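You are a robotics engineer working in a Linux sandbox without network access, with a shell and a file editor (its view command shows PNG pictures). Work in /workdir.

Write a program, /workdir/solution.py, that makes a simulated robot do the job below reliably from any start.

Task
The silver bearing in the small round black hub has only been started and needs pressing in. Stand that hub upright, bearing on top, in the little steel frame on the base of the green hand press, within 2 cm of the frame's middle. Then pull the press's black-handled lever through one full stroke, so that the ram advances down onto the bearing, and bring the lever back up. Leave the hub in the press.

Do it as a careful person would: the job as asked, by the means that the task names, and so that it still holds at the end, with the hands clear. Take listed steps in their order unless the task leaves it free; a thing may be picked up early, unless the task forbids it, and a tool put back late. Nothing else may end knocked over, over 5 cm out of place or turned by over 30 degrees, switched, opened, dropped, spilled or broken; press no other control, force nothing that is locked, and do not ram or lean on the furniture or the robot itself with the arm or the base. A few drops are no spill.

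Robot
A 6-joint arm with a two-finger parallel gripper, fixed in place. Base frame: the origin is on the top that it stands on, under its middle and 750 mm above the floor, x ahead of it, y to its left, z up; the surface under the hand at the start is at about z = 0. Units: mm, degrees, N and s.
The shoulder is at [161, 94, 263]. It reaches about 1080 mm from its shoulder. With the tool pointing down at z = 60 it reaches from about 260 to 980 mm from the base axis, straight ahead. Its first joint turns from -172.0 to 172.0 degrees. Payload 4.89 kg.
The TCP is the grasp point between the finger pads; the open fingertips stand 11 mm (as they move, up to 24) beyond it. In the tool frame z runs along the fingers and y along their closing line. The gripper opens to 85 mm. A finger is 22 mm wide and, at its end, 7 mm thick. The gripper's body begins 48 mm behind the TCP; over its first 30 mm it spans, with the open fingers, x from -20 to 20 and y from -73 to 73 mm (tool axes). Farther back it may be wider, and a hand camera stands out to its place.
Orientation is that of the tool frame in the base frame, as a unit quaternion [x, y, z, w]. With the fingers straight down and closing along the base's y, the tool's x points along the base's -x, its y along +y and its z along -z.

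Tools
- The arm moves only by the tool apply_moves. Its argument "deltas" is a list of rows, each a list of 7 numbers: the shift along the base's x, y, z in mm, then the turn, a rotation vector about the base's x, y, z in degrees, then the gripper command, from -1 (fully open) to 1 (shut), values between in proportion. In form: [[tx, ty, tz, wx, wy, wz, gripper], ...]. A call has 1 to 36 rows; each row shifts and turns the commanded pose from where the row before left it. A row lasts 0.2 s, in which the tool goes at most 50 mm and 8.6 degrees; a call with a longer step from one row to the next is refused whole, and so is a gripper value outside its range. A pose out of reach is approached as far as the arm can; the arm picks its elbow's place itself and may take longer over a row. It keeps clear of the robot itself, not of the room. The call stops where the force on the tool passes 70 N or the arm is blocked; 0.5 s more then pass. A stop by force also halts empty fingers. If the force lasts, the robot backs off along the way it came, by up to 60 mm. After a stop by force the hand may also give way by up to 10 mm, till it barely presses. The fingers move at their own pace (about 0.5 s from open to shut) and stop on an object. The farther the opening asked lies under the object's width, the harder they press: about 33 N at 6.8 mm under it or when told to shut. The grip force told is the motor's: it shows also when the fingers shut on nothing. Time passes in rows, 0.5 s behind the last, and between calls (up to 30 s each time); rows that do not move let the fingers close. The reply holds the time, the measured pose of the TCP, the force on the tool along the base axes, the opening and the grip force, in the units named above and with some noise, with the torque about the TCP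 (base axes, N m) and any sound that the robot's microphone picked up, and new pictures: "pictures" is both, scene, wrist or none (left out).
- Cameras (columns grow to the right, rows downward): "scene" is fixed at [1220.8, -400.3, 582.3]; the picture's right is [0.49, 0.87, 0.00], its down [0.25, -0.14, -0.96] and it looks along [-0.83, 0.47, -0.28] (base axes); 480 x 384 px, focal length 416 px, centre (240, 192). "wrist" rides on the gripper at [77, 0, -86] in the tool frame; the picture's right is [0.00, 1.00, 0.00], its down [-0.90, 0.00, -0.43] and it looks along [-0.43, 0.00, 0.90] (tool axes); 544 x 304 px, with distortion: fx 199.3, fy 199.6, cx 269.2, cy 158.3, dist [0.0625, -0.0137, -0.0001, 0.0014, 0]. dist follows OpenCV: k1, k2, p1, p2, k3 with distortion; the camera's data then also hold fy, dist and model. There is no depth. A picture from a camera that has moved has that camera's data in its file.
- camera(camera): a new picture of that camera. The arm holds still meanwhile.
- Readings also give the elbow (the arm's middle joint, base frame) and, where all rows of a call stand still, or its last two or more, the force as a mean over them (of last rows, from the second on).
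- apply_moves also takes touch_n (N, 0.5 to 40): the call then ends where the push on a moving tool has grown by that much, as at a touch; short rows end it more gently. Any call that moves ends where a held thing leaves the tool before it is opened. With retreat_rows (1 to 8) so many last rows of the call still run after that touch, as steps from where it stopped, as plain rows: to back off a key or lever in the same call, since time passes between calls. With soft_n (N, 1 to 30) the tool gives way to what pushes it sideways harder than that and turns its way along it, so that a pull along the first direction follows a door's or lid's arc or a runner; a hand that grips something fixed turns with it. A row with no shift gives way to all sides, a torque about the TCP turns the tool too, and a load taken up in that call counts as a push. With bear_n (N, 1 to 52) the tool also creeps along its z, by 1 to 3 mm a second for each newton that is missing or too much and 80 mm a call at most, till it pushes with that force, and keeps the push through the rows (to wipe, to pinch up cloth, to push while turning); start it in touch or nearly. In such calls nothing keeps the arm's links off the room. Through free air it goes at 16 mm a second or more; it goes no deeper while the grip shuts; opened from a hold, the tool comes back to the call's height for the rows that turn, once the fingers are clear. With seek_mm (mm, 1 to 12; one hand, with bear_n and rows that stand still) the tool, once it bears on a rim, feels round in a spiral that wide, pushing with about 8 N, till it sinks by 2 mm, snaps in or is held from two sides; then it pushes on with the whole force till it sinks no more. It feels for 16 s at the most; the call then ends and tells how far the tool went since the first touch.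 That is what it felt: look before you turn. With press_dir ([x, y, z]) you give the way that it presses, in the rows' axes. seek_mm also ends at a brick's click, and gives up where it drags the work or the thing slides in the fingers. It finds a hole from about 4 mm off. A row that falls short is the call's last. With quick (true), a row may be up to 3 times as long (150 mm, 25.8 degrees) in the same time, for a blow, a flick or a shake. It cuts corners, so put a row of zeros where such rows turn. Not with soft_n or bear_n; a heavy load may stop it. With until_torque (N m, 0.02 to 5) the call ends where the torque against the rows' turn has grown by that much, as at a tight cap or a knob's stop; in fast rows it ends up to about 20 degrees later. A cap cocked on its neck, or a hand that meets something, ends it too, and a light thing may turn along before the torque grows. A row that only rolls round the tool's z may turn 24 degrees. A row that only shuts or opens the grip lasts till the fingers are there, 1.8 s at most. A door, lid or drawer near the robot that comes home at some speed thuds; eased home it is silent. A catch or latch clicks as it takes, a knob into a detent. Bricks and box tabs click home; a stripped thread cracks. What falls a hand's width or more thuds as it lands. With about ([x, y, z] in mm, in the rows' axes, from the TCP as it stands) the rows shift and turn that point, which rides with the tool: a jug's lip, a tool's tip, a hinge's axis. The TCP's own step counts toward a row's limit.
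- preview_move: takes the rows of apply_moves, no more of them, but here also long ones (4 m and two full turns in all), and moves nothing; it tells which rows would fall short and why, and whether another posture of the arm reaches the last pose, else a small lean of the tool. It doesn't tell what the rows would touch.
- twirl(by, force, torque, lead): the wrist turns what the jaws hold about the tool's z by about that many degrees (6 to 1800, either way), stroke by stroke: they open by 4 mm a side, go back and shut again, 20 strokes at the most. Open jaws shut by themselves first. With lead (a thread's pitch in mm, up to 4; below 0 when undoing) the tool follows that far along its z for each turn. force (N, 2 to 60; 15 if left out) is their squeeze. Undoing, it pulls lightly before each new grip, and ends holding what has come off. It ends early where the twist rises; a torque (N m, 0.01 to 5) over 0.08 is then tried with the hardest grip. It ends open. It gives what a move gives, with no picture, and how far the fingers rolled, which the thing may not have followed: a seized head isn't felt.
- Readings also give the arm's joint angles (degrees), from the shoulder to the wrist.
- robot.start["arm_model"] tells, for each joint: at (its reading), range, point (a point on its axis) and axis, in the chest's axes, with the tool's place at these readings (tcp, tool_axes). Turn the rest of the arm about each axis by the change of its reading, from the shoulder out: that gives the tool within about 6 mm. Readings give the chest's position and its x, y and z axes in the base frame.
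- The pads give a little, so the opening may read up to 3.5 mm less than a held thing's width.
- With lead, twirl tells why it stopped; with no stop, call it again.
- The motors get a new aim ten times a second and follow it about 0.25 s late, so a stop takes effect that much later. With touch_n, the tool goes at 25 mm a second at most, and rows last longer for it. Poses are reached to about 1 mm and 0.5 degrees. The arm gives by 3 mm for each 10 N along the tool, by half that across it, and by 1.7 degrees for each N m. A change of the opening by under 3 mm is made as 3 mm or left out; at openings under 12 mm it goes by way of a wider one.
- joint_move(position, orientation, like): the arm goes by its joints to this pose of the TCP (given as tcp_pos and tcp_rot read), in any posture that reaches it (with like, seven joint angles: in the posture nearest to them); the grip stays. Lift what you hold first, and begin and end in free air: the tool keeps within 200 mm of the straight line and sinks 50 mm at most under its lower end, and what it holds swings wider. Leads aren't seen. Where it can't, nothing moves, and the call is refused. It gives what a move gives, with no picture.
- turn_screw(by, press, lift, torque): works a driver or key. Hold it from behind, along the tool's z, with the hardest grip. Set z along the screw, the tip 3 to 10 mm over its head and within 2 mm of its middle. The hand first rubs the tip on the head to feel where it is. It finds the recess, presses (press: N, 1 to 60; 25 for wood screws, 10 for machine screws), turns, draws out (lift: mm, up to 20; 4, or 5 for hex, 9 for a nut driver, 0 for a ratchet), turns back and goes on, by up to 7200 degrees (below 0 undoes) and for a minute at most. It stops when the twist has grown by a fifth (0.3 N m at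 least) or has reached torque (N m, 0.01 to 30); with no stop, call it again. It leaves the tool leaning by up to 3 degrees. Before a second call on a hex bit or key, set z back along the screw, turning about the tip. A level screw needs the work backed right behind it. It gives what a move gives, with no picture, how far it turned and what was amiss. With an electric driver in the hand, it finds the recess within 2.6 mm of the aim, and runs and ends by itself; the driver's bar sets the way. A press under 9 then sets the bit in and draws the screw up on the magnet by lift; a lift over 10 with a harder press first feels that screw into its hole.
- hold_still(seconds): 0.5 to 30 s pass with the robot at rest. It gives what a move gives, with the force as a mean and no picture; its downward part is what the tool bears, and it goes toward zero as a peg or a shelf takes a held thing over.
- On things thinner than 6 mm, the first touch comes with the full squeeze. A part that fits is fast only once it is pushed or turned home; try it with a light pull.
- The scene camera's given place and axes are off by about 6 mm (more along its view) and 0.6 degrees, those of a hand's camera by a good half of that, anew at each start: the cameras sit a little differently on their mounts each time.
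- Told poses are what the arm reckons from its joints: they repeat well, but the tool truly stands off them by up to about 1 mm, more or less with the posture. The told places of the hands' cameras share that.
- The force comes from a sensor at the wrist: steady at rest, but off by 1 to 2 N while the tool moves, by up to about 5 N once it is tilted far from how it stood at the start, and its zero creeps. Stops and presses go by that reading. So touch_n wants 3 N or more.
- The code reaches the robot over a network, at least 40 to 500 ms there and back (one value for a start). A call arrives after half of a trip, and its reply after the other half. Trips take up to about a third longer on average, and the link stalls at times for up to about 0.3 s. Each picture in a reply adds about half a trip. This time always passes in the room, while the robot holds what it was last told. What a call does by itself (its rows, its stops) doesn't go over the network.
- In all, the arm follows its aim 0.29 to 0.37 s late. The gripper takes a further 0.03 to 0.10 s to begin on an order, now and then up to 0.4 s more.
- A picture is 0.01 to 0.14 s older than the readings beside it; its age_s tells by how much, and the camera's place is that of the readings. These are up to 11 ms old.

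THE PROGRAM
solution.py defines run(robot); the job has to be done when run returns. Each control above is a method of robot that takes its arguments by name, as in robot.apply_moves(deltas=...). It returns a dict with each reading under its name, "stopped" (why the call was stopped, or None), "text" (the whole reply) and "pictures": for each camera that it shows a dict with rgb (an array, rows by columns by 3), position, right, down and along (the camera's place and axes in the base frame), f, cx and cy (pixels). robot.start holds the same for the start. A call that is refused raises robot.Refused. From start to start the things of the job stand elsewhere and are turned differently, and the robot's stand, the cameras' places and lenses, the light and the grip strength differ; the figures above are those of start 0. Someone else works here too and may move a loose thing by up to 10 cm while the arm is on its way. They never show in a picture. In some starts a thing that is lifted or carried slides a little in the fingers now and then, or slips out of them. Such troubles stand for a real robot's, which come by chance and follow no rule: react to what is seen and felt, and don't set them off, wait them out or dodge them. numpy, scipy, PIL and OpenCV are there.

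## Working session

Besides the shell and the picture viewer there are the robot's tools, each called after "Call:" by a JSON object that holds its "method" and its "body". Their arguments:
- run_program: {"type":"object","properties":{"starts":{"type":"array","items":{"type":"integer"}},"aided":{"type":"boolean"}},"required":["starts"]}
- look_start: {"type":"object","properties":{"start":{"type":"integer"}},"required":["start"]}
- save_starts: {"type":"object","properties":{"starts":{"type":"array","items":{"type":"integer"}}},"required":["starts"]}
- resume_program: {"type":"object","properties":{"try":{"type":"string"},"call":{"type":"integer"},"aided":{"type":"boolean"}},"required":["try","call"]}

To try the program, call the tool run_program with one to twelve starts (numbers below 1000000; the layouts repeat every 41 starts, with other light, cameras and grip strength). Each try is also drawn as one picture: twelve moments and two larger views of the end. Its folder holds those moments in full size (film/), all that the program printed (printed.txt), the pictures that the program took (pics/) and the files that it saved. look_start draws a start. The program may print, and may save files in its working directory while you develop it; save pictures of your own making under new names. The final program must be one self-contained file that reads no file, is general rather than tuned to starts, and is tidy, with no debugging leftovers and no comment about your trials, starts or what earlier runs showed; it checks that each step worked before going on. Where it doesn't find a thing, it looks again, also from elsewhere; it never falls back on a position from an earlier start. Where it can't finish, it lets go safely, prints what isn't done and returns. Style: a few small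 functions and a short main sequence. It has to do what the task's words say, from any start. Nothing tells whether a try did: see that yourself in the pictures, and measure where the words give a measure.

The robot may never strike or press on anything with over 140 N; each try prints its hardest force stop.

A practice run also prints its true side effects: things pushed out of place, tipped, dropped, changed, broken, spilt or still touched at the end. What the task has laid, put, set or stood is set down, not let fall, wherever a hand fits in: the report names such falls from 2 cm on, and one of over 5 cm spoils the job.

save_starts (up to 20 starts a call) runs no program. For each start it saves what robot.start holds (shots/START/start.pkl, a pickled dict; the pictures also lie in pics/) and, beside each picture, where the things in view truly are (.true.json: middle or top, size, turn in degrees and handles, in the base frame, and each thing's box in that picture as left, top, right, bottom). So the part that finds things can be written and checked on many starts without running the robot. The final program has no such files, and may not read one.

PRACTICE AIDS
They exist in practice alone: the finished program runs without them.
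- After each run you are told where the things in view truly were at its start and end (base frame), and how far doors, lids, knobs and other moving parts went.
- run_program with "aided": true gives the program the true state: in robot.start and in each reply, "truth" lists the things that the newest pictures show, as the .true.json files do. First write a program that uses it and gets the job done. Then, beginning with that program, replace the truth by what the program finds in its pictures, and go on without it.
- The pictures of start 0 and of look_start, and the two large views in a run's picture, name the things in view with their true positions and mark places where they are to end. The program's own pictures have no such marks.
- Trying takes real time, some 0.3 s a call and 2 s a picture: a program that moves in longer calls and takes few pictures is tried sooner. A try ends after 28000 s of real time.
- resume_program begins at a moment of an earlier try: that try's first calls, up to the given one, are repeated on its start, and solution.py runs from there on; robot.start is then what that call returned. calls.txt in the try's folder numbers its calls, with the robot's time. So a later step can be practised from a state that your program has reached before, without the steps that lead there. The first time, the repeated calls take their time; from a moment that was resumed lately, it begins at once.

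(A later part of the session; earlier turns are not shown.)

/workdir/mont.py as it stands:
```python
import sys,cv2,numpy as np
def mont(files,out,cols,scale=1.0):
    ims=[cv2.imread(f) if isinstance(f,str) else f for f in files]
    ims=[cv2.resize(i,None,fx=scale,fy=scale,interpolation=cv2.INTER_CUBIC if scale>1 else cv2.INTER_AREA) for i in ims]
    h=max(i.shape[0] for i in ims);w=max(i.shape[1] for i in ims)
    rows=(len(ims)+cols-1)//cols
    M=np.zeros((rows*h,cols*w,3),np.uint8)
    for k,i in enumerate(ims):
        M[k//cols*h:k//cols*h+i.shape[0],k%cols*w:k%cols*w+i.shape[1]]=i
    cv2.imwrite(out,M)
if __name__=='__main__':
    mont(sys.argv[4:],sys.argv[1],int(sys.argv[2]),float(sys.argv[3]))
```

```bash
cd /workdir && sed -n 322,346p main.py; head -90 runs/008_start0/log.txt | cut -c1-260
```

```text
def find_press(arm):
    """Sets the arm's frame on the press, looking from high up until the steel frame shows."""
    pictures = list(arm.robot.start["pictures"].values())
    for aside in (0, 20, -20, 45, -45, 70, -70):
        origin, _ = guess_press(pictures)
        bearing = np.clip(np.degrees(np.arctan2(origin[1], origin[0])) + aside, -75, 75)
        camera = turn(bearing) @ [np.clip(np.linalg.norm(origin) - 170, 400, 600), 0, 600]
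        pictures += arm.pictures_from([viewpoint(arm.local(camera), 180 + bearing - arm.yaw, 0)])
        arm.shift_frame(*guess_press([arm.view(p) for p in pictures]))
        middle, score = see_frame(arm.view(pictures[-1]), 30)
        if score > 0.55:
            arm.shift_frame(middle * [1, 1, 0], -360 * round(arm.yaw / 360))
            return
    raise Setback("the press was not found")


def align(arm, pictures):
    """Refines the press's frame and the hand camera's mount until all views of the rim agree."""
    views = [arm.view(p) for p in pictures]
    seen = [(view, middle) for view in views for middle, score in [see_frame(view, 15)] if score > 0.7]
    if len(seen) < 4:
        raise Setback("the press's steel frame was not seen clearly")

    def ray(view, point):
        d = point - view["position"]
   # 1 2.7 8 at [524.7, 79.8, 514.4] aim [524.9, 79.1, 514.0, 188.6, 0.0] F [-0.3, 0.3, 0.0] w 85.0 j [-7, -4, 0, 84, 80, 90, -15]  
   # 2 pic [([465.0, -24.0, 11.0], 0)]
   # 3 5.9 6 at [3.4, 220.9, 514.1] aim [2.7, 220.5, 514.0, 164.8, 0.0] F [0.1, -0.1, -0.5] w 85.0 j [16, -4, 0, 83, 80, 90, -13]  
   # 4 pic [([465.0, -24.0, 11.0], 0)]
find_press [616.3, 96.0, 0.0] 44.0 score 0.64 (2.0s)
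   # 5 10.5 14 at [-209.1, -241.2, 286.3] aim [-209.3, -241.3, 287.1, 90.0, 29.7] F [-1.1, 1.2, 0.5] w 85.0 j [-36, 34, 0, 66, 71, 85, 9]  
   # 6 pic [([465.0, -24.0, 11.0], 0)]
   # 7 12.2 3 at [-136.3, -234.2, 317.1] aim [-137.1, -234.4, 317.5, 90.0, 28.9] F [-1.6, 0.6, 0.3] w 85.0 j [-30, 37, 0, 57, 66, 82, 14]  
   # 8 pic [([465.0, -24.0, 11.0], 0)]
   # 9 13.9 3 at [-77.9, -187.8, 290.4] aim [-77.8, -188.3, 290.4, 90.0, 23.6] F [-1.6, 0.9, 0.3] w 85.0 j [-24, 32, 0, 68, 78, 81, 20]  
   # 10 pic [([465.0, -24.0, 11.0], 0)]
   # 11 15.8 3 at [-46.7, -114.2, 326.4] aim [-47.1, -114.9, 326.9, 90.0, 15.1] F [-1.1, 0.8, -0.1] w 85.0 j [-18, 21, 0, 80, 88, 83, 27]  
   # 12 pic [([465.0, -24.0, 11.0], 0)]
   # 13 17.5 3 at [-53.4, -32.5, 306.5] aim [-53.4, -32.9, 306.6, 90.0, 5.8] F [-0.4, 0.2, 0.0] w 85.0 j [-12, 10, 0, 99, 104, 87, 34]  
   # 14 pic [([465.0, -24.0, 11.0], 0)]
   # 15 19.2 3 at [-94.4, 36.7, 346.5] aim [-95.0, 35.9, 346.4, 90.0, -1.8] F [0.2, -0.3, 0.2] w 85.0 j [-9, -5, 0, 110, 106, 91, 37]  
   # 16 pic [([465.0, -24.0, 11.0], 0)]
   # 17 20.9 3 at [-160.2, 72.2, 321.8] aim [-160.7, 71.9, 322.1, 90.0, -5.7] F [0.4, -0.3, 0.3] w 85.0 j [-13, -16, 0, 124, 112, 93, 33]  
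   # 18 pic [([465.0, -24.0, 11.0], 0)]
   # 19 22.7 3 at [-232.5, 64.4, 350.5] aim [-232.9, 64.5, 350.9, 90.0, -4.9] F [0.3, 0.4, -0.5] w 85.0 j [-25, -26, 0, 125, 104, 92, 21]  
   # 20 pic [([465.0, -24.0, 11.0], 0)]
   # 21 24.4 3 at [-292.1, 16.6, 312.8] aim [-292.2, 15.8, 313.4, 90.0, 0.4] F [-0.1, 0.2, -0.1] w 85.0 j [-38, -21, 0, 127, 105, 90, 8]  
   # 22 pic [([465.0, -24.0, 11.0], 0)]
   # 23 26.1 3 at [-322.4, -59.1, 332.2] aim [-322.9, -59.8, 333.2, 90.0, 8.9] F [-0.1, 0.8, 0.3] w 85.0 j [-45, -8, 0, 113, 96, 90, 1]  
   # 24 pic [([465.0, -24.0, 11.0], 0)]
   # 25 28.0 4 at [-315.7, -141.4, 293.6] aim [-316.6, -141.4, 294.3, 90.0, 18.2] F [-0.9, 1.0, 0.5] w 85.0 j [-44, 10, 0, 99, 91, 90, 2]  
   # 26 pic [([465.0, -24.0, 11.0], 0)]
   # 27 29.7 3 at [-274.6, -206.8, 318.6] aim [-275.0, -207.5, 319.1, 90.0, 25.8] F [-1.4, 0.8, 0.1] w 85.0 j [-41, 24, 0, 77, 75, 88, 5]  
   # 28 pic [([465.0, -24.0, 11.0], 0)]
   # 29 32.4 8 at [-90.3, -116.8, 135.1] aim [-90.6, -116.6, 135.7, 55.0, 50.0] F [-2.1, 0.8, -0.1] w 85.0 j [-33, 36, 0, 93, 91, 56, 35]  
   # 30 pic [([465.0, -24.0, 11.0], 0)]
   # 31 35.2 8 at [-103.8, 0.4, 105.4] aim [-103.6, -0.0, 105.7, 0.0, 50.0] F [-1.0, -0.2, -1.0] w 85.0 j [-38, 29, 0, 146, 184, 40, 102]  
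   # 32 pic [([465.0, -24.0, 11.0], 0)]
align [616.0, 90.8, 0.0] 44.93 [-1.9, -2.4, -0.3, -0.2, 0.1, 0.2] (1.7s)
see_hub 14 near [-161.0, -31.0, 0.0] -> [-187.2, 23.6, 0.0] score 0.85 (0.4s)
locate_hub [-187.2, 23.6, 0.0] base [466.8, -24.7, 0.0] (2.6s)
best [-200.9, 23.6, 31.0, 0.0, 58.0] gap -2.0 31
best [-188.8, 23.4, 34.1, 5.0, 10.0] gap -0.1 432
choose_grasp [-188.8, 23.4, 34.1, 5.0, 10.0] (0.0s)
   # 33 42.6 7 at [-189.0, 23.7, 84.0] aim [-188.8, 23.4, 84.1, 5.0, 10.0] F [-0.0, 0.3, -0.7] w 42.5 j [-29, 13, 0, 143, 158, 80, 101]  
   # 34 pic [([465.0, -24.0, 11.0], 0)]
see_hub 1 near [-187.2, 23.6, 0.0] -> [-188.6, 23.8, 0.0] score 0.83 (0.0s)
   # 35 45.9 6 at [-190.0, 24.2, 33.8] aim [-190.2, 23.6, 34.1, 5.0, 10.0] F [-0.4, 0.2, 0.1] w 42.5 j [-30, 24, 0, 144, 169, 80, 101]  
   # 36 47.7 1 at [-190.0, 24.2, 33.9] aim [-190.2, 23.6, 34.1, 5.0, 10.0] F [-0.4, -0.1, 0.2] w 30.8 j [-30, 24, 0, 144, 169, 80, 101]  
   # 37 49.1 3 at [-190.3, 24.2, 83.8] aim [-190.2, 23.6, 84.1, 5.0, 10.0] F [0.1, -0.1, -0.9] w 30.8 j [-30, 13, 0, 143, 158, 80, 101]  
pick None (0.1s)
best [-381.7, -24.0, 31.0, 0.0, 58.0] gap 19.6 992
   # 38 51.8 9 at [-370.0, -23.6, 84.1] aim [-369.6, -24.0, 84.1, 0.0, 10.0] F [-0.1, 0.6, -0.6] w 30.8 j [-60, 9, 0, 146, 153, 80, 75]  
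   # 39 pic [([372.0, -185.0, 61.0], 0)]
see_hub 1 near [-368.4, -23.6, 50.0] -> None score 0.45 (0.0s)
carry SETBACK the hub does not sit upright in the fingers
put_aside SETBACK the hub does not sit upright in the fingers
   # 40 62.8 32 at [-190.3, 24.5, 34.1] aim [-190.2, 23.6, 34.1, 5.0, 10.0] F [-0.1, 0.4, -0.2] w 30.8 j [-30, 24, 0, 144, 169, 80, 100]  
   # 41 64.0 1 at [-190.3, 24.5, 34.0] aim [-190.2, 23.6, 34.1, 5.0, 10.0] F [0.1, 0.3, 0.2] w 42.5 j [-30, 24, 0, 144, 169, 80, 100]  
   # 42 65.6 4 at [-190.5, 24.4, 84.2] aim [-190.2, 23.6, 84.1, 5.0, 10.0] F [0.2, 0.1, -0.6] w 42.5 j [-30, 13, 0, 143, 158, 80, 100]  
back_off None (0.0s)
   # 43 68.9 12 at [-209.2, -240.5, 287.5] aim [-209.3, -241.3, 287.1, 90.0, 29.7] F [-1.6, 1.2, 0.0] w 42.5 j [-36, 36, 0, 64, 70, 86, 8]  
   # 44 70.7 2 at [-209.0, -240.4, 287.2] aim [-209.3, -241.3, 287.1, 90.0, 29.7] F [-1.5, 1.1, 0.4] w 85.0 j [-36, 36, 0, 64, 70, 86, 8]  
   # 45 pic [([465.0, -24.0, 11.0], 0)]
   # 46 72.4 3 at [-136.9, -234.2, 318.1] aim [-137.1, -234.4, 317.5, 90.0, 28.9] F [-1.4, 1.0, 0.3] w 85.0 j [-30, 38, 0, 55, 65, 83, 13]  
   # 47 pic [([465.0, -24.0, 11.0], 0)]
   # 48 74.1 3 at [-77.4, -187.7, 291.0] aim [-77.8, -188.3, 290.4, 90.0, 23.6] F [-1.4, 1.6, -0.1] w 85.0 j [-24, 33, 0, 67, 78, 82, 20]  
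   # 49 pic [([465.0, -24.0, 11.0], 0)]
   # 50 75.8 3 at [-46.9, -114.4, 327.3] aim [-47.1, -114.9, 326.9, 90.0, 15.1] F [-0.8, 0.6, 0.2] w 85.0 j [-18, 22, 0, 79, 87, 83, 26]  
   # 51 pic [([465.0, -24.0, 11.0], 0)]
   # 52 77.5 3 at [-53.7, -32.5, 307.7] aim [-53.4, -32.9, 306.6, 90.0, 5.8] F [0.1, 0.1, 0.0] w 85.0 j [-13, 10, 0, 99, 103, 87, 32]  
   # 53 pic [([465.0, -24.0, 11.0], 0)]
   # 54 79.2 3 at [-95.0, 36.4, 346.5] aim [-95.0, 35.9, 346.4, 90.0, -1.8] F [-0.1, -0.8, -0.1] w 85.0 j [-10, -5, 0, 110, 106, 91, 35]  
   # 55 pic [([465.0, -24.0, 11.0], 0)]
   # 56 81.0 3 at [-160.4, 72.6, 322.7] aim [-160.7, 71.9, 322.1, 90.0, -5.7] F [0.4, -0.3, -0.4] w 85.0 j [-14, -17, 0, 124, 112, 93, 31]  
   # 57 pic [([465.0, -24.0, 11.0], 0)]
   # 58 82.7 3 at [-232.0, 65.3, 351.8] aim [-232.9, 64.5, 350.9, 90.0, -4.9] F [0.6, 0.1, -0.2] w 85.0 j [-26, -26, 0, 125, 104, 92, 19]  
   # 59 pic [([465.0, -24.0, 11.0], 0)]
   # 60 84.3 3 at [-291.9, 16.8, 313.6] aim [-292.2, 15.8, 313.4, 90.0, 0.4] F [0.2, 0.4, 0.3] w 85.0 j [-39, -20, 0, 126, 105, 90, 6]  
   # 61 pic [([465.0, -24.0, 11.0], 0)]
   # 62 86.1 3 at [-322.1, -59.2, 333.5] aim [-322.9, -59.8, 333.2, 90.0, 8.9] F [-0.6, 0.4, -0.1] w 85.0 j [-45, -7, 0, 111, 95, 90, 0]  
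   # 63 pic [([465.0, -24.0, 11.0], 0)]
   # 64 88.0 4 at [-316.0, -141.3, 294.2] aim [-316.6, -141.4, 294.3, 90.0, 18.2] F [-0.9, 0.9, 0.0] w 85.0 j [-44, 11, 0, 98, 90, 90, 1]  
   # 65 pic [([465.0, -24.0, 11.0], 0)]
   # 66 89.7 3 at [-274.6, -206.9, 319.2] aim [-275.0, -207.5, 319.1, 90.0, 25.8] F [-1.2, 1.1, 0.4] w 85.0 j [-41, 25, 0, 76, 74, 88, 4]  
   # 67 pic [([465.0, -24.0, 11.0], 0)]
see_hub 12 near [-161.0, -31.0, 0.0] -> [-187.7, 23.6, 0.0] score 0.85 (0.3s)
locate_hub [-187.7, 23.6, 0.0] base [466.4, -25.1, 0.0] (2.6s)
best [-201.4, 23.6, 31.0, 0.0, 58.0] gap -2.6 31
best [-191.0, 23.6, 34.9, 0.0, 20.0] gap 0.0 432
choose_grasp [-191.0, 23.6, 34.9, 0.0, 20.0] (0.0s)
   # 68 96.1 13 at [-189.6, 24.6, 85.5] aim [-191.0, 23.6, 84.9, 0.0, 20.0] F [-0.2, 0.2, -0.5] w 42.1 j [-36, 13, 0, 147, 164, 70, 100]  
   # 69 pic [([465.0, -24.0, 11.0], 0)]
see_hub 1 near [-187.7, 23.6, 0.0] -> None score 0.54 (0.0s)
pick SETBACK the hub is not where it was
```

```bash
cd /workdir && grep -v '^   #' runs/008_start0/log.txt | cut -c1-200 | sed -n 14,200p; head -50 runs/008_start0/calls.txt | cut -c1-150
```

```text
back_off None (0.0s)
see_hub 12 near [-161.0, -31.0, 0.0] -> [-187.7, 23.6, 0.0] score 0.85 (0.3s)
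locate_hub [-187.7, 23.6, 0.0] base [466.4, -25.1, 0.0] (2.6s)
best [-201.4, 23.6, 31.0, 0.0, 58.0] gap -2.6 31
best [-191.0, 23.6, 34.9, 0.0, 20.0] gap 0.0 432
choose_grasp [-191.0, 23.6, 34.9, 0.0, 20.0] (0.0s)
see_hub 1 near [-187.7, 23.6, 0.0] -> None score 0.54 (0.0s)
pick SETBACK the hub is not where it was
back_off None (0.0s)
see_hub 12 near [-161.0, -31.0, 0.0] -> [-187.7, 23.5, 0.0] score 0.86 (0.3s)
locate_hub [-187.7, 23.5, 0.0] base [466.5, -25.1, 0.0] (2.6s)
best [-201.4, 23.5, 31.0, 0.0, 58.0] gap -2.5 31
best [-191.0, 23.5, 34.9, 0.0, 20.0] gap 0.0 432
choose_grasp [-191.0, 23.5, 34.9, 0.0, 20.0] (0.0s)
see_hub 1 near [-187.7, 23.5, 0.0] -> None score 0.60 (0.0s)
pick SETBACK the hub is not where it was
back_off None (0.0s)
see_hub 12 near [-161.0, -31.0, 0.0] -> [-187.6, 23.6, 0.0] score 0.86 (0.4s)
locate_hub [-187.6, 23.6, 0.0] base [466.5, -25.0, 0.0] (2.6s)
best [-201.3, 23.6, 31.0, 0.0, 58.0] gap -2.4 31
best [-189.2, 23.7, 34.1, -5.0, 10.0] gap -0.2 432
choose_grasp [-189.2, 23.7, 34.1, -5.0, 10.0] (0.0s)
see_hub 1 near [-187.6, 23.6, 0.0] -> [-188.6, 23.9, 0.0] score 0.86 (0.0s)
pick None (0.1s)
best [-381.7, -24.0, 31.0, 0.0, 58.0] gap 19.6 1256
see_hub 1 near [-366.3, -24.9, 51.3] -> None score 0.43 (0.0s)
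carry SETBACK the hub does not sit upright in the fingers
put_aside SETBACK the hub does not sit upright in the fingers
back_off None (0.0s)
see_hub 12 near [-161.0, -31.0, 0.0] -> [-187.0, 22.0, 0.0] score 0.86 (0.4s)
locate_hub [-187.0, 22.0, 0.0] base [468.1, -25.7, 0.0] (2.8s)
best [-200.7, 22.0, 31.0, 0.0, 58.0] gap -1.6 31
best [-188.6, 22.0, 34.1, 0.0, 10.0] gap 0.7 432
choose_grasp [-188.6, 22.0, 34.1, 0.0, 10.0] (0.0s)
see_hub 1 near [-187.0, 22.0, 0.0] -> [-188.2, 22.1, 0.0] score 0.86 (0.0s)
pick None (0.1s)
best [-381.7, -24.0, 31.0, 0.0, 58.0] gap 21.6 1240
see_hub 1 near [-365.5, -26.2, 50.5] -> None score 0.44 (0.0s)
carry SETBACK the hub does not sit upright in the fingers
put_aside SETBACK the hub does not sit upright in the fingers
back_off None (0.0s)
see_hub 12 near [-161.0, -31.0, 0.0] -> [-187.0, 20.4, 0.0] score 0.86 (0.4s)
locate_hub [-187.0, 20.4, 0.0] base [469.2, -26.8, 0.0] (2.9s)
best [-200.7, 20.4, 31.0, 0.0, 58.0] gap -2.0 31
best [-188.6, 20.4, 34.1, 0.0, 10.0] gap -0.2 432
choose_grasp [-188.6, 20.4, 34.1, 0.0, 10.0] (0.0s)
see_hub 1 near [-187.0, 20.4, 0.0] -> [-188.0, 20.6, 0.0] score 0.86 (0.0s)
pick None (0.1s)
best [-381.7, -24.0, 31.0, 0.0, 58.0] gap 19.6 1224
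see_hub 1 near [-365.2, -25.2, 50.9] -> None score 0.45 (0.0s)
carry SETBACK the hub does not sit upright in the fingers
put_aside SETBACK the hub does not sit upright in the fingers
back_off None (0.0s)
see_hub 12 near [-161.0, -31.0, 0.0] -> [-186.4, 18.1, 0.0] score 0.87 (0.4s)
locate_hub [-186.4, 18.1, 0.0] base [471.2, -28.0, 0.0] (2.9s)
best [-200.1, 18.1, 31.0, 0.0, 58.0] gap -1.2 31
best [-188.0, 18.0, 34.1, 5.0, 10.0] gap 0.0 432
choose_grasp [-188.0, 18.0, 34.1, 5.0, 10.0] (0.0s)
see_hub 1 near [-186.4, 18.1, 0.0] -> None score 0.52 (0.0s)
pick SETBACK the hub is not where it was
back_off None (0.0s)
see_hub 12 near [-161.0, -31.0, 0.0] -> [-165.1, -52.4, 0.0] score 0.88 (0.4s)
locate_hub [-165.1, -52.4, 0.0] base [536.2, -62.8, 0.0] (2.8s)
best [-178.7, -52.4, 31.0, 0.0, 58.0] gap 1.4 31
best [-161.8, -52.9, 34.9, 170.0, 20.0] gap 10.9 432
choose_grasp [-161.8, -52.9, 34.9, 170.0, 20.0] (0.0s)
see_hub 1 near [-165.1, -52.4, 0.0] -> [-165.3, -51.9, 0.0] score 0.86 (0.0s)
pick None (0.1s)
best [-381.7, -24.0, 31.0, 0.0, 58.0] gap 20.4 1216
see_hub 1 near [-362.9, -27.2, 50.5] -> [-356.9, -27.9, 50.5] score 0.76 (0.0s)
carry [-377.3, -23.4, 34.9, 0.0, 20.0] (0.1s)
lower 0.8248481453417611 (0.0s)
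put_aside [-368.0, -24.0, 0.0] (0.2s)
best [-381.7, -24.0, 31.0, 0.0, 58.0] gap 20.4 31
choose_grasp [-381.7, -24.0, 31.0, 0.0, 58.0] (0.0s)
see_hub 1 near [-368.0, -24.0, 0.0] -> [-363.5, -27.5, 0.0] score 0.92 (0.0s)
pick SETBACK the hub is not where it was
back_off None (0.0s)
see_hub 12 near [-161.0, -31.0, 0.0] -> [-362.0, -27.3, 0.0] score 0.87 (0.4s)
locate_hub [-362.0, -27.3, 0.0] base [379.0, -184.2, 0.0] (2.5s)
best [-374.9, -32.0, 31.0, 20.0, 58.0] gap 16.4 31
choose_grasp [-374.9, -32.0, 31.0, 20.0, 58.0] (0.0s)
see_hub 1 near [-362.0, -27.3, 0.0] -> [-363.5, -27.4, 0.0] score 0.91 (0.0s)
pick None (0.1s)
best [-13.7, 0.0, 56.0, 0.0, 58.0] gap 3.5 7
see_hub 1 near [-63.8, -2.9, 53.0] -> [-68.6, -3.9, 53.0] score 0.79 (0.0s)
carry [-8.9, 1.0, 56.0, 0.0, 58.0] (0.1s)
lower 8.083327864915596 (0.0s)
lower 7.983327864915601 (0.0s)
lower 8.183327864915604 (0.0s)
lower 7.8833278649156 (0.0s)
lower 7.983327864915601 (0.0s)
lower 7.783327864915599 (0.0s)
lower 7.583327864915603 (0.0s)
put_in_press None (0.1s)
see_hub 2 near [0.0, 0.0, 25.0] -> [1.0, -1.2, 27.0] score 0.66 (0.1s)
inspect_seat [1.0, -1.2, 27.0] (0.1s)
back_off None (0.0s)
1 2.7 s apply_moves
2 2.9 s camera
3 5.9 s apply_moves
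4 6.1 s camera
5 10.5 s apply_moves
6 10.7 s camera
7 12.2 s apply_moves
8 12.4 s camera
9 13.9 s apply_moves
10 14.2 s camera
11 15.8 s apply_moves
12 16.0 s camera
13 17.5 s apply_moves
14 17.7 s camera
15 19.2 s apply_moves
16 19.4 s camera
17 20.9 s apply_moves
18 21.2 s camera
19 22.7 s apply_moves
20 22.9 s camera
21 24.4 s apply_moves
22 24.6 s camera
23 26.1 s apply_moves
24 26.3 s camera
25 28.0 s apply_moves
26 28.2 s camera
27 29.7 s apply_moves
28 29.9 s camera
29 32.4 s apply_moves
30 32.6 s camera
31 35.2 s apply_moves
32 35.4 s camera
33 42.6 s apply_moves
34 42.8 s camera
35 45.9 s apply_moves
36 47.7 s apply_moves
37 49.1 s apply_moves
38 51.8 s apply_moves
39 52.0 s camera
40 62.8 s apply_moves
41 64.0 s apply_moves
42 65.6 s apply_moves
43 68.9 s apply_moves
44 70.7 s apply_moves
45 70.9 s camera
46 72.4 s apply_moves
47 72.6 s camera
48 74.1 s apply_moves
49 74.3 s camera
50 75.8 s apply_moves
```

```bash
cd /workdir && P=runs/008_start0/pics && python3 mont.py tmp/a.jpg 2 1.5 $P/041_wrist.png $P/047_wrist.png $P/084_wrist.png $P/117_wrist.png $P/304_wrist.png $P/310_wrist.png $P/346_wrist.png $P/366_wrist.png
```

```text
(no output)
```

View /workdir/tmp/a.jpg

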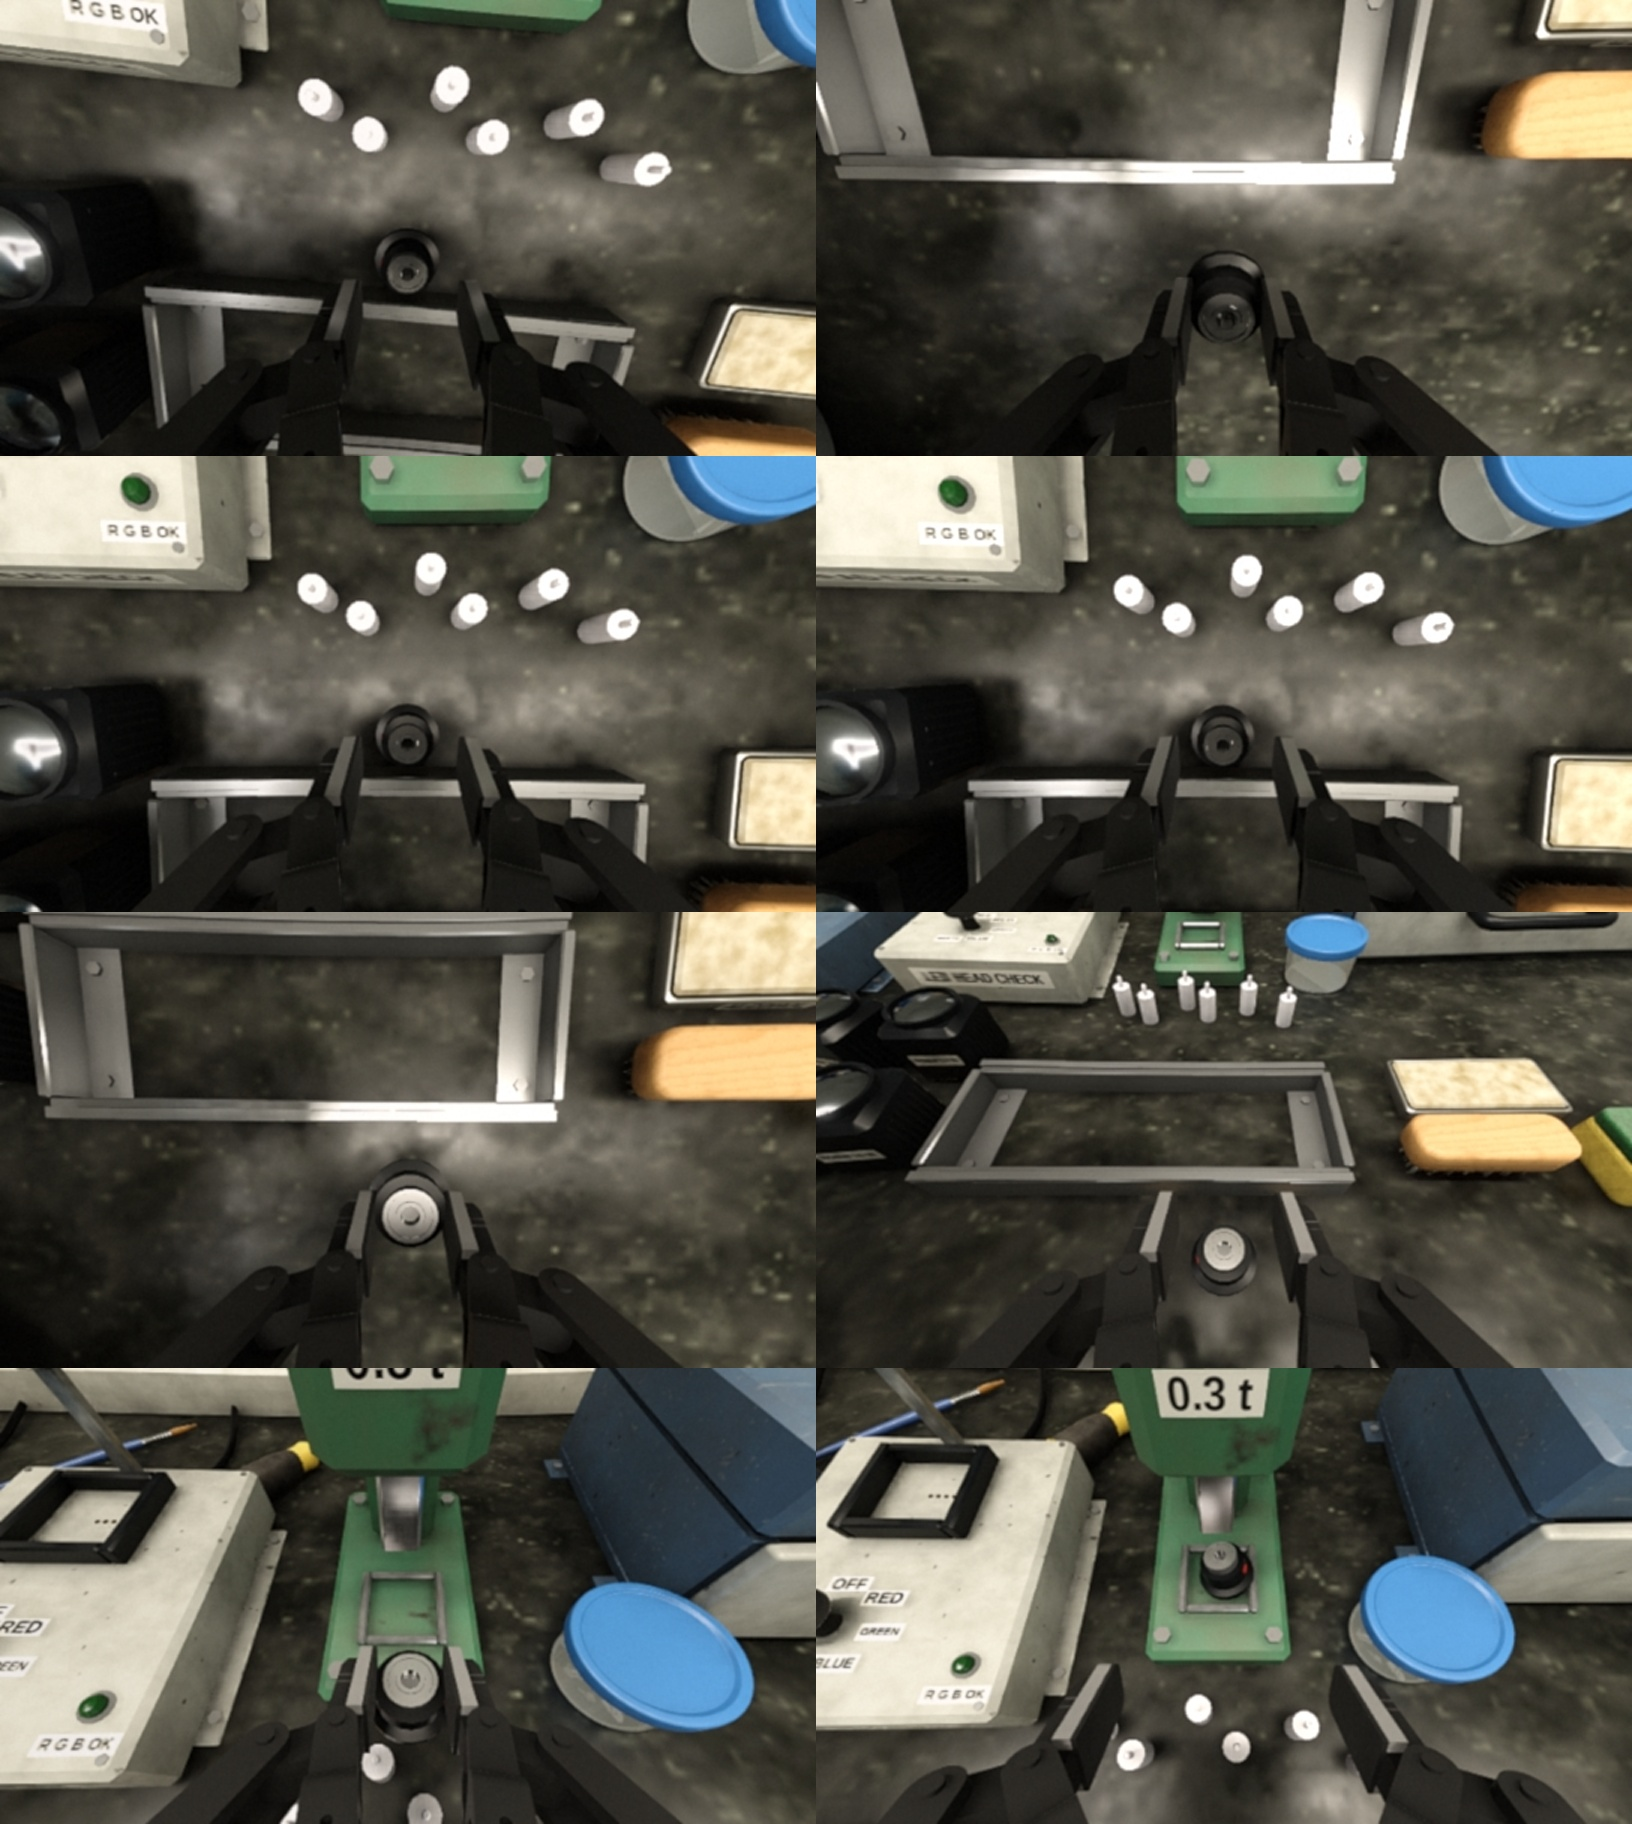

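```bash
cd /workdir && tail -52 runs/008_start0/log.txt | cut -c1-200; cat runs/008_start0/printed.txt | tail -3
```

```text
   # 298 409.3 3 at [-269.1, -211.1, 318.9] aim [-275.0, -207.5, 319.1, 90.0, 25.8] F [-1.3, 0.7, 0.2] w 85.0 j [-40, 26, 0, 74, 74, 88, 4]  
   # 299 pic [([377.0, -184.0, 11.0], 0)]
see_hub 12 near [-161.0, -31.0, 0.0] -> [-362.0, -27.3, 0.0] score 0.87 (0.4s)
locate_hub [-362.0, -27.3, 0.0] base [379.0, -184.2, 0.0] (2.5s)
best [-374.9, -32.0, 31.0, 20.0, 58.0] gap 16.4 31
choose_grasp [-374.9, -32.0, 31.0, 20.0, 58.0] (0.0s)
   # 300 415.1 11 at [-368.7, -35.2, 82.0] aim [-374.9, -32.0, 81.0, 20.0, 58.0] F [-1.9, -0.5, -0.7] w 42.1 j [-76, 27, 0, 127, 103, 58, 23]  
   # 301 pic [([377.0, -184.0, 11.0], 0)]
see_hub 1 near [-362.0, -27.3, 0.0] -> [-363.5, -27.4, 0.0] score 0.91 (0.0s)
   # 302 418.5 7 at [-370.6, -35.2, 31.3] aim [-376.4, -32.1, 31.0, 20.0, 58.0] F [-1.8, -0.2, -0.3] w 42.1 j [-76, 35, 0, 127, 111, 58, 23]  
   # 303 420.0 1 at [-370.6, -34.9, 31.6] aim [-376.4, -32.1, 31.0, 20.0, 58.0] F [-1.8, -0.4, -0.3] w 30.0 j [-76, 35, 0, 127, 111, 58, 23]  
   # 304 421.4 3 at [-370.6, -35.0, 82.0] aim [-376.4, -32.1, 81.0, 20.0, 58.0] F [-1.6, -0.3, -1.2] w 30.0 j [-76, 27, 0, 127, 103, 58, 23]  
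pick None (0.1s)
best [-13.7, 0.0, 56.0, 0.0, 58.0] gap 3.5 7
   # 305 425.0 13 at [-77.7, -2.9, 83.9] aim [-83.7, 0.0, 84.0, 0.0, 58.0] F [-1.8, -0.9, -1.3] w 30.0 j [-38, 41, 0, 143, 194, 32, 103]  
   # 306 pic [([570.0, 41.0, 63.0], 0)]
see_hub 1 near [-63.8, -2.9, 53.0] -> [-68.6, -3.9, 53.0] score 0.79 (0.0s)
carry [-8.9, 1.0, 56.0, 0.0, 58.0] (0.1s)
   # 307 429.1 9 at [-2.8, -2.5, 67.8] aim [-8.9, 1.0, 68.0, 0.0, 58.0] F [-1.6, -1.0, -1.3] w 30.0 j [-27, 49, 0, 134, 209, 36, 122]  
   # 308 430.3 2 at [-2.9, -2.5, 67.7] aim [-8.9, 1.0, 68.0, 0.0, 58.0] F [-1.6, -1.0, -1.5] w 30.0 j [-27, 49, 0, 134, 209, 36, 122]  
   # 309 431.9 9 at [-2.8, -2.7, 64.1] aim [-8.9, 1.0, 51.0, 0.0, 58.0] F [-1.3, -1.1, -0.1] w 30.0 j [-27, 50, 0, 133, 210, 36, 122]  
lower 8.083327864915596 (0.0s)
   # 310 433.1 2 at [0.3, -2.8, 67.9] aim [-5.9, 1.0, 68.0, 0.0, 58.0] F [-1.8, -0.8, -1.4] w 30.0 j [-27, 49, 0, 133, 210, 36, 123]  
   # 311 434.8 9 at [0.3, -2.5, 64.0] aim [-5.9, 1.0, 51.0, 0.0, 58.0] F [-1.3, -1.0, -0.3] w 30.0 j [-27, 50, 0, 133, 210, 36, 123]  
lower 7.983327864915601 (0.0s)
   # 312 436.2 3 at [-6.5, -2.6, 68.2] aim [-11.9, 1.0, 68.0, 0.0, 58.0] F [-1.2, -0.4, -1.5] w 30.0 j [-28, 49, 0, 134, 209, 36, 121]  
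   # 313 437.8 9 at [-6.2, -2.9, 64.2] aim [-11.9, 1.0, 51.0, 0.0, 58.0] F [-1.4, -1.4, -0.4] w 30.0 j [-28, 50, 0, 134, 210, 36, 121]  
lower 8.183327864915604 (0.0s)
   # 314 439.0 2 at [-3.2, 0.6, 67.9] aim [-8.9, 4.0, 68.0, 0.0, 58.0] F [-1.2, -0.9, -1.2] w 30.0 j [-27, 49, 0, 134, 210, 36, 122]  
   # 315 440.6 9 at [-3.3, 0.5, 63.9] aim [-8.9, 4.0, 51.0, 0.0, 58.0] F [-1.3, -0.8, -0.3] w 30.0 j [-27, 50, 0, 134, 210, 36, 122]  
lower 7.8833278649156 (0.0s)
   # 316 442.0 3 at [-2.8, -5.7, 67.8] aim [-8.9, -2.0, 68.0, 0.0, 58.0] F [-1.4, -0.9, -1.9] w 30.0 j [-27, 49, 0, 133, 209, 36, 122]  
   # 317 443.6 9 at [-2.7, -5.7, 64.0] aim [-8.9, -2.0, 51.0, 0.0, 58.0] F [-1.6, -1.1, -0.1] w 30.0 j [-27, 50, 0, 133, 209, 36, 122]  
lower 7.983327864915601 (0.0s)
   # 318 445.1 3 at [2.0, -3.2, 67.2] aim [-2.9, 1.0, 68.0, 0.0, 58.0] F [-3.0, -2.3, -7.7] w 30.0 j [-27, 50, 0, 133, 210, 36, 123]  
   # 319 446.6 9 at [1.8, -2.6, 63.8] aim [-2.9, 1.0, 51.0, 0.0, 58.0] F [-2.1, -1.7, -3.9] w 30.0 j [-26, 50, 0, 133, 210, 36, 123]  
lower 7.783327864915599 (0.0s)
   # 320 448.2 4 at [-8.4, -2.3, 68.7] aim [-14.9, 1.0, 68.0, 0.0, 58.0] F [-1.3, -1.1, -1.5] w 30.0 j [-28, 49, 0, 134, 209, 36, 121]  
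   # 321 449.9 9 at [-9.0, -2.8, 63.6] aim [-14.9, 1.0, 51.0, 0.0, 58.0] F [-1.6, -1.3, -0.5] w 30.0 j [-28, 50, 0, 134, 209, 36, 121]  
lower 7.583327864915603 (0.0s)
   # 322 451.1 1 at [-8.9, -2.7, 63.5] aim [-14.9, 1.0, 63.8, 0.0, 58.0] F [-1.6, -1.0, -0.8] w 41.7 j [-28, 50, 0, 134, 209, 36, 121]  
   # 323 453.3 7 at [-78.9, -1.9, 91.6] aim [-84.9, 1.0, 91.8, 0.0, 58.0] F [-1.5, -0.8, -1.1] w 41.7 j [-39, 39, 0, 144, 193, 32, 102]  
put_in_press None (0.1s)
   # 324 455.1 2 at [-97.4, -3.6, 104.9] aim [-103.6, -0.0, 105.7, 0.0, 50.0] F [-1.1, -0.8, -0.9] w 85.0 j [-38, 29, 0, 144, 181, 40, 101]  
   # 325 pic [([619.0, 89.0, 40.0], 11)]
   # 326 457.9 8 at [-84.8, -119.4, 135.5] aim [-90.6, -116.6, 135.7, 55.0, 50.0] F [-2.5, 0.8, 0.2] w 85.0 j [-33, 38, 0, 91, 89, 56, 35]  
   # 327 pic [([619.0, 89.0, 40.0], 11)]
see_hub 2 near [0.0, 0.0, 25.0] -> [1.0, -1.2, 27.0] score 0.66 (0.1s)
inspect_seat [1.0, -1.2, 27.0] (0.1s)
   # 328 459.2 1 at [-84.9, -119.5, 135.5] aim [-84.8, -119.4, 135.5, 54.9, 50.2] F [-2.3, 1.1, 0.1] w 85.0 j [-33, 38, 0, 91, 89, 56, 35]  
   # 329 460.8 4 at [-84.7, -119.5, 185.3] aim [-84.8, -119.4, 185.5, 54.9, 50.2] F [-2.4, 0.4, -0.5] w 85.0 j [-33, 34, 0, 89, 84, 56, 35]  
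back_off None (0.0s)
Looking again, as the hub is not where it was.
Looking again, as the hub is not where it was.
Not done: the hub is not in the press and the bearing is not pressed in, as the hub could not be stood in the steel frame.
```

```bash
cd /workdir && sed -n '/^align/,$p' runs/008_start5/log.txt | cut -c1-200
```

```text
align [685.4, -49.6, 0.0] 45.59 [1.6, 1.8, 0.1, 0.0, -0.4, -0.4] (1.5s)
see_hub 12 near [-161.0, -31.0, 0.0] -> [-363.1, 51.2, 0.0] score 0.87 (0.3s)
locate_hub [-363.1, 51.2, 0.0] base [394.7, -273.2, 0.0] (2.6s)
best [-376.8, 51.2, 31.0, 0.0, 58.0] gap 16.0 31
choose_grasp [-376.8, 51.2, 31.0, 0.0, 58.0] (0.0s)
   # 29 36.3 8 at [-377.0, 50.9, 81.3] aim [-376.8, 51.2, 81.0, 0.0, 58.0] F [0.6, 0.8, 0.5] w 41.6 j [-84, 29, 0, 125, 109, 49, 33]  
   # 30 pic [([392.0, -272.0, 11.0], 0)]
see_hub 1 near [-363.1, 51.2, 0.0] -> [-363.6, 53.4, 0.0] score 0.90 (0.0s)
   # 31 39.4 7 at [-377.4, 52.9, 31.4] aim [-377.2, 53.4, 31.0, 0.0, 58.0] F [1.1, 0.8, 1.7] w 41.6 j [-84, 37, 0, 125, 117, 49, 33]  
   # 32 41.1 1 at [-377.3, 53.0, 31.4] aim [-377.2, 53.4, 31.0, 0.0, 58.0] F [1.4, 1.0, 2.1] w 30.8 j [-84, 37, 0, 125, 117, 49, 33]  
   # 33 42.5 3 at [-377.4, 52.9, 82.0] aim [-377.2, 53.4, 81.0, 0.0, 58.0] F [1.1, 1.5, 0.5] w 30.8 j [-84, 29, 0, 126, 109, 49, 33]  
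pick None (0.1s)
best [-13.7, 0.0, 56.0, 0.0, 58.0] gap 3.5 7
   # 34 46.0 13 at [-83.9, 0.5, 84.1] aim [-83.7, 0.0, 84.0, 0.0, 58.0] F [1.0, 1.4, 0.5] w 30.8 j [-47, 39, 0, 125, 160, 32, 86]  
   # 35 pic [([635.0, -100.0, 64.0], 0)]
see_hub 1 near [-70.3, 0.4, 53.1] -> [-70.7, 0.8, 53.1] score 0.75 (0.0s)
carry [-13.2, -0.3, 56.0, 0.0, 58.0] (0.1s)
   # 36 50.0 9 at [-12.9, -0.1, 68.4] aim [-13.2, -0.3, 68.0, 0.0, 58.0] F [0.8, 1.3, 0.6] w 30.8 j [-38, 46, 0, 120, 176, 33, 102]  
   # 37 51.1 2 at [-12.8, -0.0, 68.4] aim [-13.2, -0.3, 68.0, 0.0, 58.0] F [0.9, 1.3, 0.6] w 30.8 j [-38, 46, 0, 120, 176, 33, 102]  
   # 38 53.5 9 at [-12.8, 0.1, 56.5] aim [-13.2, -0.3, 51.0, 0.0, 58.0] F [1.6, 0.3, 1.9] w 30.8 j [-38, 47, 0, 120, 177, 33, 102]  
lower 0.4833278649156014 (0.0s)
   # 39 54.7 1 at [-12.8, 0.1, 56.5] aim [-13.2, -0.3, 56.7, 0.0, 58.0] F [1.6, 0.3, 1.3] w 42.4 j [-38, 47, 0, 120, 177, 33, 102]  
   # 40 56.8 7 at [-83.0, 0.7, 84.7] aim [-83.2, -0.3, 84.7, 0.0, 58.0] F [0.6, 1.3, 0.4] w 42.4 j [-47, 39, 0, 125, 160, 32, 86]  
put_in_press None (0.1s)
   # 41 58.5 2 at [-103.8, 0.7, 105.7] aim [-103.6, -0.0, 105.7, 0.0, 50.0] F [0.4, 1.6, 0.0] w 85.3 j [-47, 31, 0, 126, 154, 40, 87]  
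   # 42 pic [([685.0, -49.0, 36.0], 0)]
   # 43 61.1 8 at [-90.4, -115.6, 135.1] aim [-90.6, -116.6, 135.7, 55.0, 50.0] F [0.8, -0.1, -0.1] w 85.3 j [-39, 52, 0, 63, 73, 60, 29]  
   # 44 pic [([685.0, -49.0, 36.0], 0)]
see_hub 2 near [0.0, 0.0, 25.0] -> [-0.0, 0.6, 24.0] score 0.70 (0.1s)
inspect_seat [-0.0, 0.6, 24.0] (0.1s)
   # 45 65.0 15 at [35.6, -38.9, 388.0] aim [35.7, -40.0, 387.9, 0.0, -18.0] F [0.4, -1.0, 0.2] w 60.1 j [-10, 32, 0, 56, 78, 105, 126]  
   # 46 67.6 4 at [81.4, -39.3, 381.5] aim [81.2, -40.0, 381.5, 0.0, -30.0] F [0.5, -1.8, -0.4] w 60.1 j [-5, 46, 0, 34, 60, 112, 134]  
   # 47 69.0 1 at [81.4, -40.7, 382.1] aim [81.2, -40.0, 381.5, 0.0, -30.0] F [1.3, -7.4, -0.1] w 23.9 j [-5, 46, 0, 34, 60, 113, 134]  
   # 48 70.1 2 at [70.3, -40.6, 384.2] aim [70.0, -40.0, 384.0, 0.0, -27.0] F [2.0, -5.9, 1.9] w 23.9 j [-6, 42, 0, 40, 65, 111, 132]  
   # 49 71.8 5 at [25.3, -40.4, 388.1] aim [24.2, -40.3, 388.0, 0.0, -15.0] F [1.8, -3.3, 2.7] w 23.9 j [-12, 30, 0, 60, 82, 103, 123]  
   # 50 73.8 6 at [-36.3, -39.9, 378.4] aim [-37.2, -40.4, 378.1, 0.0, 1.2] F [2.1, -1.6, 0.2] w 23.9 j [-22, 18, 0, 80, 98, 89, 112]  
   # 51 75.7 6 at [-91.9, -39.6, 351.9] aim [-93.4, -40.4, 351.5, 0.0, 17.5] F [2.4, 1.2, 1.2] w 23.9 j [-34, 10, 0, 95, 109, 73, 101]  
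   # 52 77.6 6 at [-138.7, -39.2, 310.5] aim [-139.9, -40.4, 310.1, 0.0, 33.8] F [2.5, 3.2, 0.7] w 23.9 j [-45, 9, 0, 107, 116, 56, 89]  
   # 53 79.5 6 at [-172.0, -38.7, 258.0] aim [-173.0, -40.4, 257.5, 0.0, 50.0] F [4.1, 6.0, 1.3] w 23.9 j [-54, 13, 0, 115, 117, 41, 75]  
   # 54 80.7 2 at [-178.0, -38.6, 243.0] aim [-178.7, -40.0, 243.2, 0.0, 54.0] F [3.2, 6.2, 2.7] w 23.9 j [-56, 16, 0, 116, 116, 37, 70]  
   # 55 81.8 2 at [-181.9, -38.8, 231.5] aim [-183.5, -39.6, 228.6, 0.0, 58.0] F [5.4, 6.8, 10.1] w 23.9 j [-58, 18, 0, 117, 115, 34, 66]  
   # 56 82.9 2 at [-185.5, -38.7, 216.4] aim [-187.2, -39.2, 213.7, 0.0, 62.0] F [4.2, 5.2, 9.7] w 23.9 j [-59, 20, 0, 117, 112, 31, 60]  
   # 57 84.1 2 at [-188.3, -38.4, 201.2] aim [-189.8, -38.9, 198.6, 0.0, 66.0] F [6.4, 4.0, 9.1] w 23.9 j [-60, 23, 0, 117, 109, 28, 55]  
   # 58 85.0 1 at [-189.7, -38.6, 193.6] aim [-190.5, -38.8, 191.0, 0.0, 68.0] F [5.0, 2.7, 9.6] w 23.9 j [-61, 25, 0, 117, 107, 27, 52]  
   # 59 85.9 1 at [-190.0, -38.5, 189.7] aim [-190.8, -38.8, 187.1, 0.0, 69.0] F [4.9, 2.7, 8.8] w 23.9 j [-61, 26, 0, 117, 106, 26, 50]  
   # 60 86.9 1 at [-190.3, -38.5, 185.6] aim [-190.9, -38.8, 183.3, 0.0, 70.0] F [4.4, 3.2, 10.3] w 23.9 j [-61, 26, 0, 117, 105, 25, 48]  
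   # 61 87.8 1 at [-190.6, -38.5, 183.0] aim [-191.1, -38.8, 179.4, 0.0, 71.0] F [4.6, 4.8, 13.8] w 23.9 j [-61, 27, 0, 117, 103, 25, 46]  
   # 62 88.7 1 at [-190.6, -38.4, 181.8] aim [-191.2, -38.5, 175.6, 0.0, 72.0] F [3.1, 8.0, 26.1] w 23.9 j [-62, 28, 0, 116, 101, 24, 44]  
   # 63 90.9 7 at [-176.2, -38.6, 248.3] aim [-176.4, -37.9, 247.5, 0.0, 52.8] F [2.1, -3.3, 1.0] w 23.9 j [-56, 15, 0, 116, 117, 39, 73]  
   # 64 93.2 7 at [-138.4, -39.0, 311.6] aim [-138.8, -38.0, 310.5, 0.0, 33.6] F [0.8, -7.0, 1.1] w 23.9 j [-45, 9, 0, 107, 116, 56, 90]  
   # 65 95.3 7 at [-82.4, -39.6, 358.4] aim [-82.6, -38.5, 357.7, 0.0, 14.4] F [1.5, -6.8, -1.6] w 23.9 j [-31, 12, 0, 92, 107, 76, 104]  
   # 66 97.5 7 at [-13.3, -39.8, 384.9] aim [-14.0, -38.9, 383.7, 0.0, -4.8] F [0.9, -6.9, 0.2] w 23.9 j [-18, 22, 0, 72, 92, 95, 117]  
   # 67 99.6 7 at [59.7, -40.6, 386.7] aim [59.3, -39.4, 385.8, 0.0, -24.0] F [0.5, -6.2, -0.3] w 23.9 j [-7, 39, 0, 45, 69, 109, 130]  
   # 68 102.5 16 at [80.9, -40.4, 382.5] aim [96.7, -39.8, 377.2, 0.0, -34.0] F [1.7, -4.3, 1.4] w 23.9 j [-5, 47, 0, 33, 59, 113, 134]  
   # 69 103.7 1 at [80.5, -39.4, 381.7] aim [81.0, -39.8, 381.6, 0.0, -29.8] F [-0.5, -1.9, 0.1] w 60.3 j [-5, 47, 0, 33, 59, 113, 134]  
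   # 70 106.6 11 at [-116.8, -39.5, 334.7] aim [-116.3, -40.0, 334.0, 0.0, 25.0] F [-0.3, 0.5, 0.4] w 60.3 j [-38, 9, 0, 100, 112, 67, 96]  
stroke None (0.1s)
   # 71 108.7 7 at [-104.0, 1.5, 105.3] aim [-103.6, -0.0, 105.7, 0.0, 50.0] F [-0.2, 0.9, 0.5] w 85.3 j [-47, 31, 0, 125, 154, 41, 87]  
   # 72 pic [([685.0, -49.0, 36.0], 0)]
   # 73 111.2 8 at [-90.4, -115.3, 135.6] aim [-90.6, -116.6, 135.7, 55.0, 50.0] F [0.9, -0.8, -0.8] w 85.3 j [-39, 52, 0, 64, 74, 60, 29]  
   # 74 pic [([685.0, -49.0, 36.0], 0)]
see_hub 2 near [0.0, 0.0, 25.0] -> [0.0, 0.7, 17.0] score 0.85 (0.1s)
inspect_seat [0.0, 0.7, 17.0] (0.1s)
```

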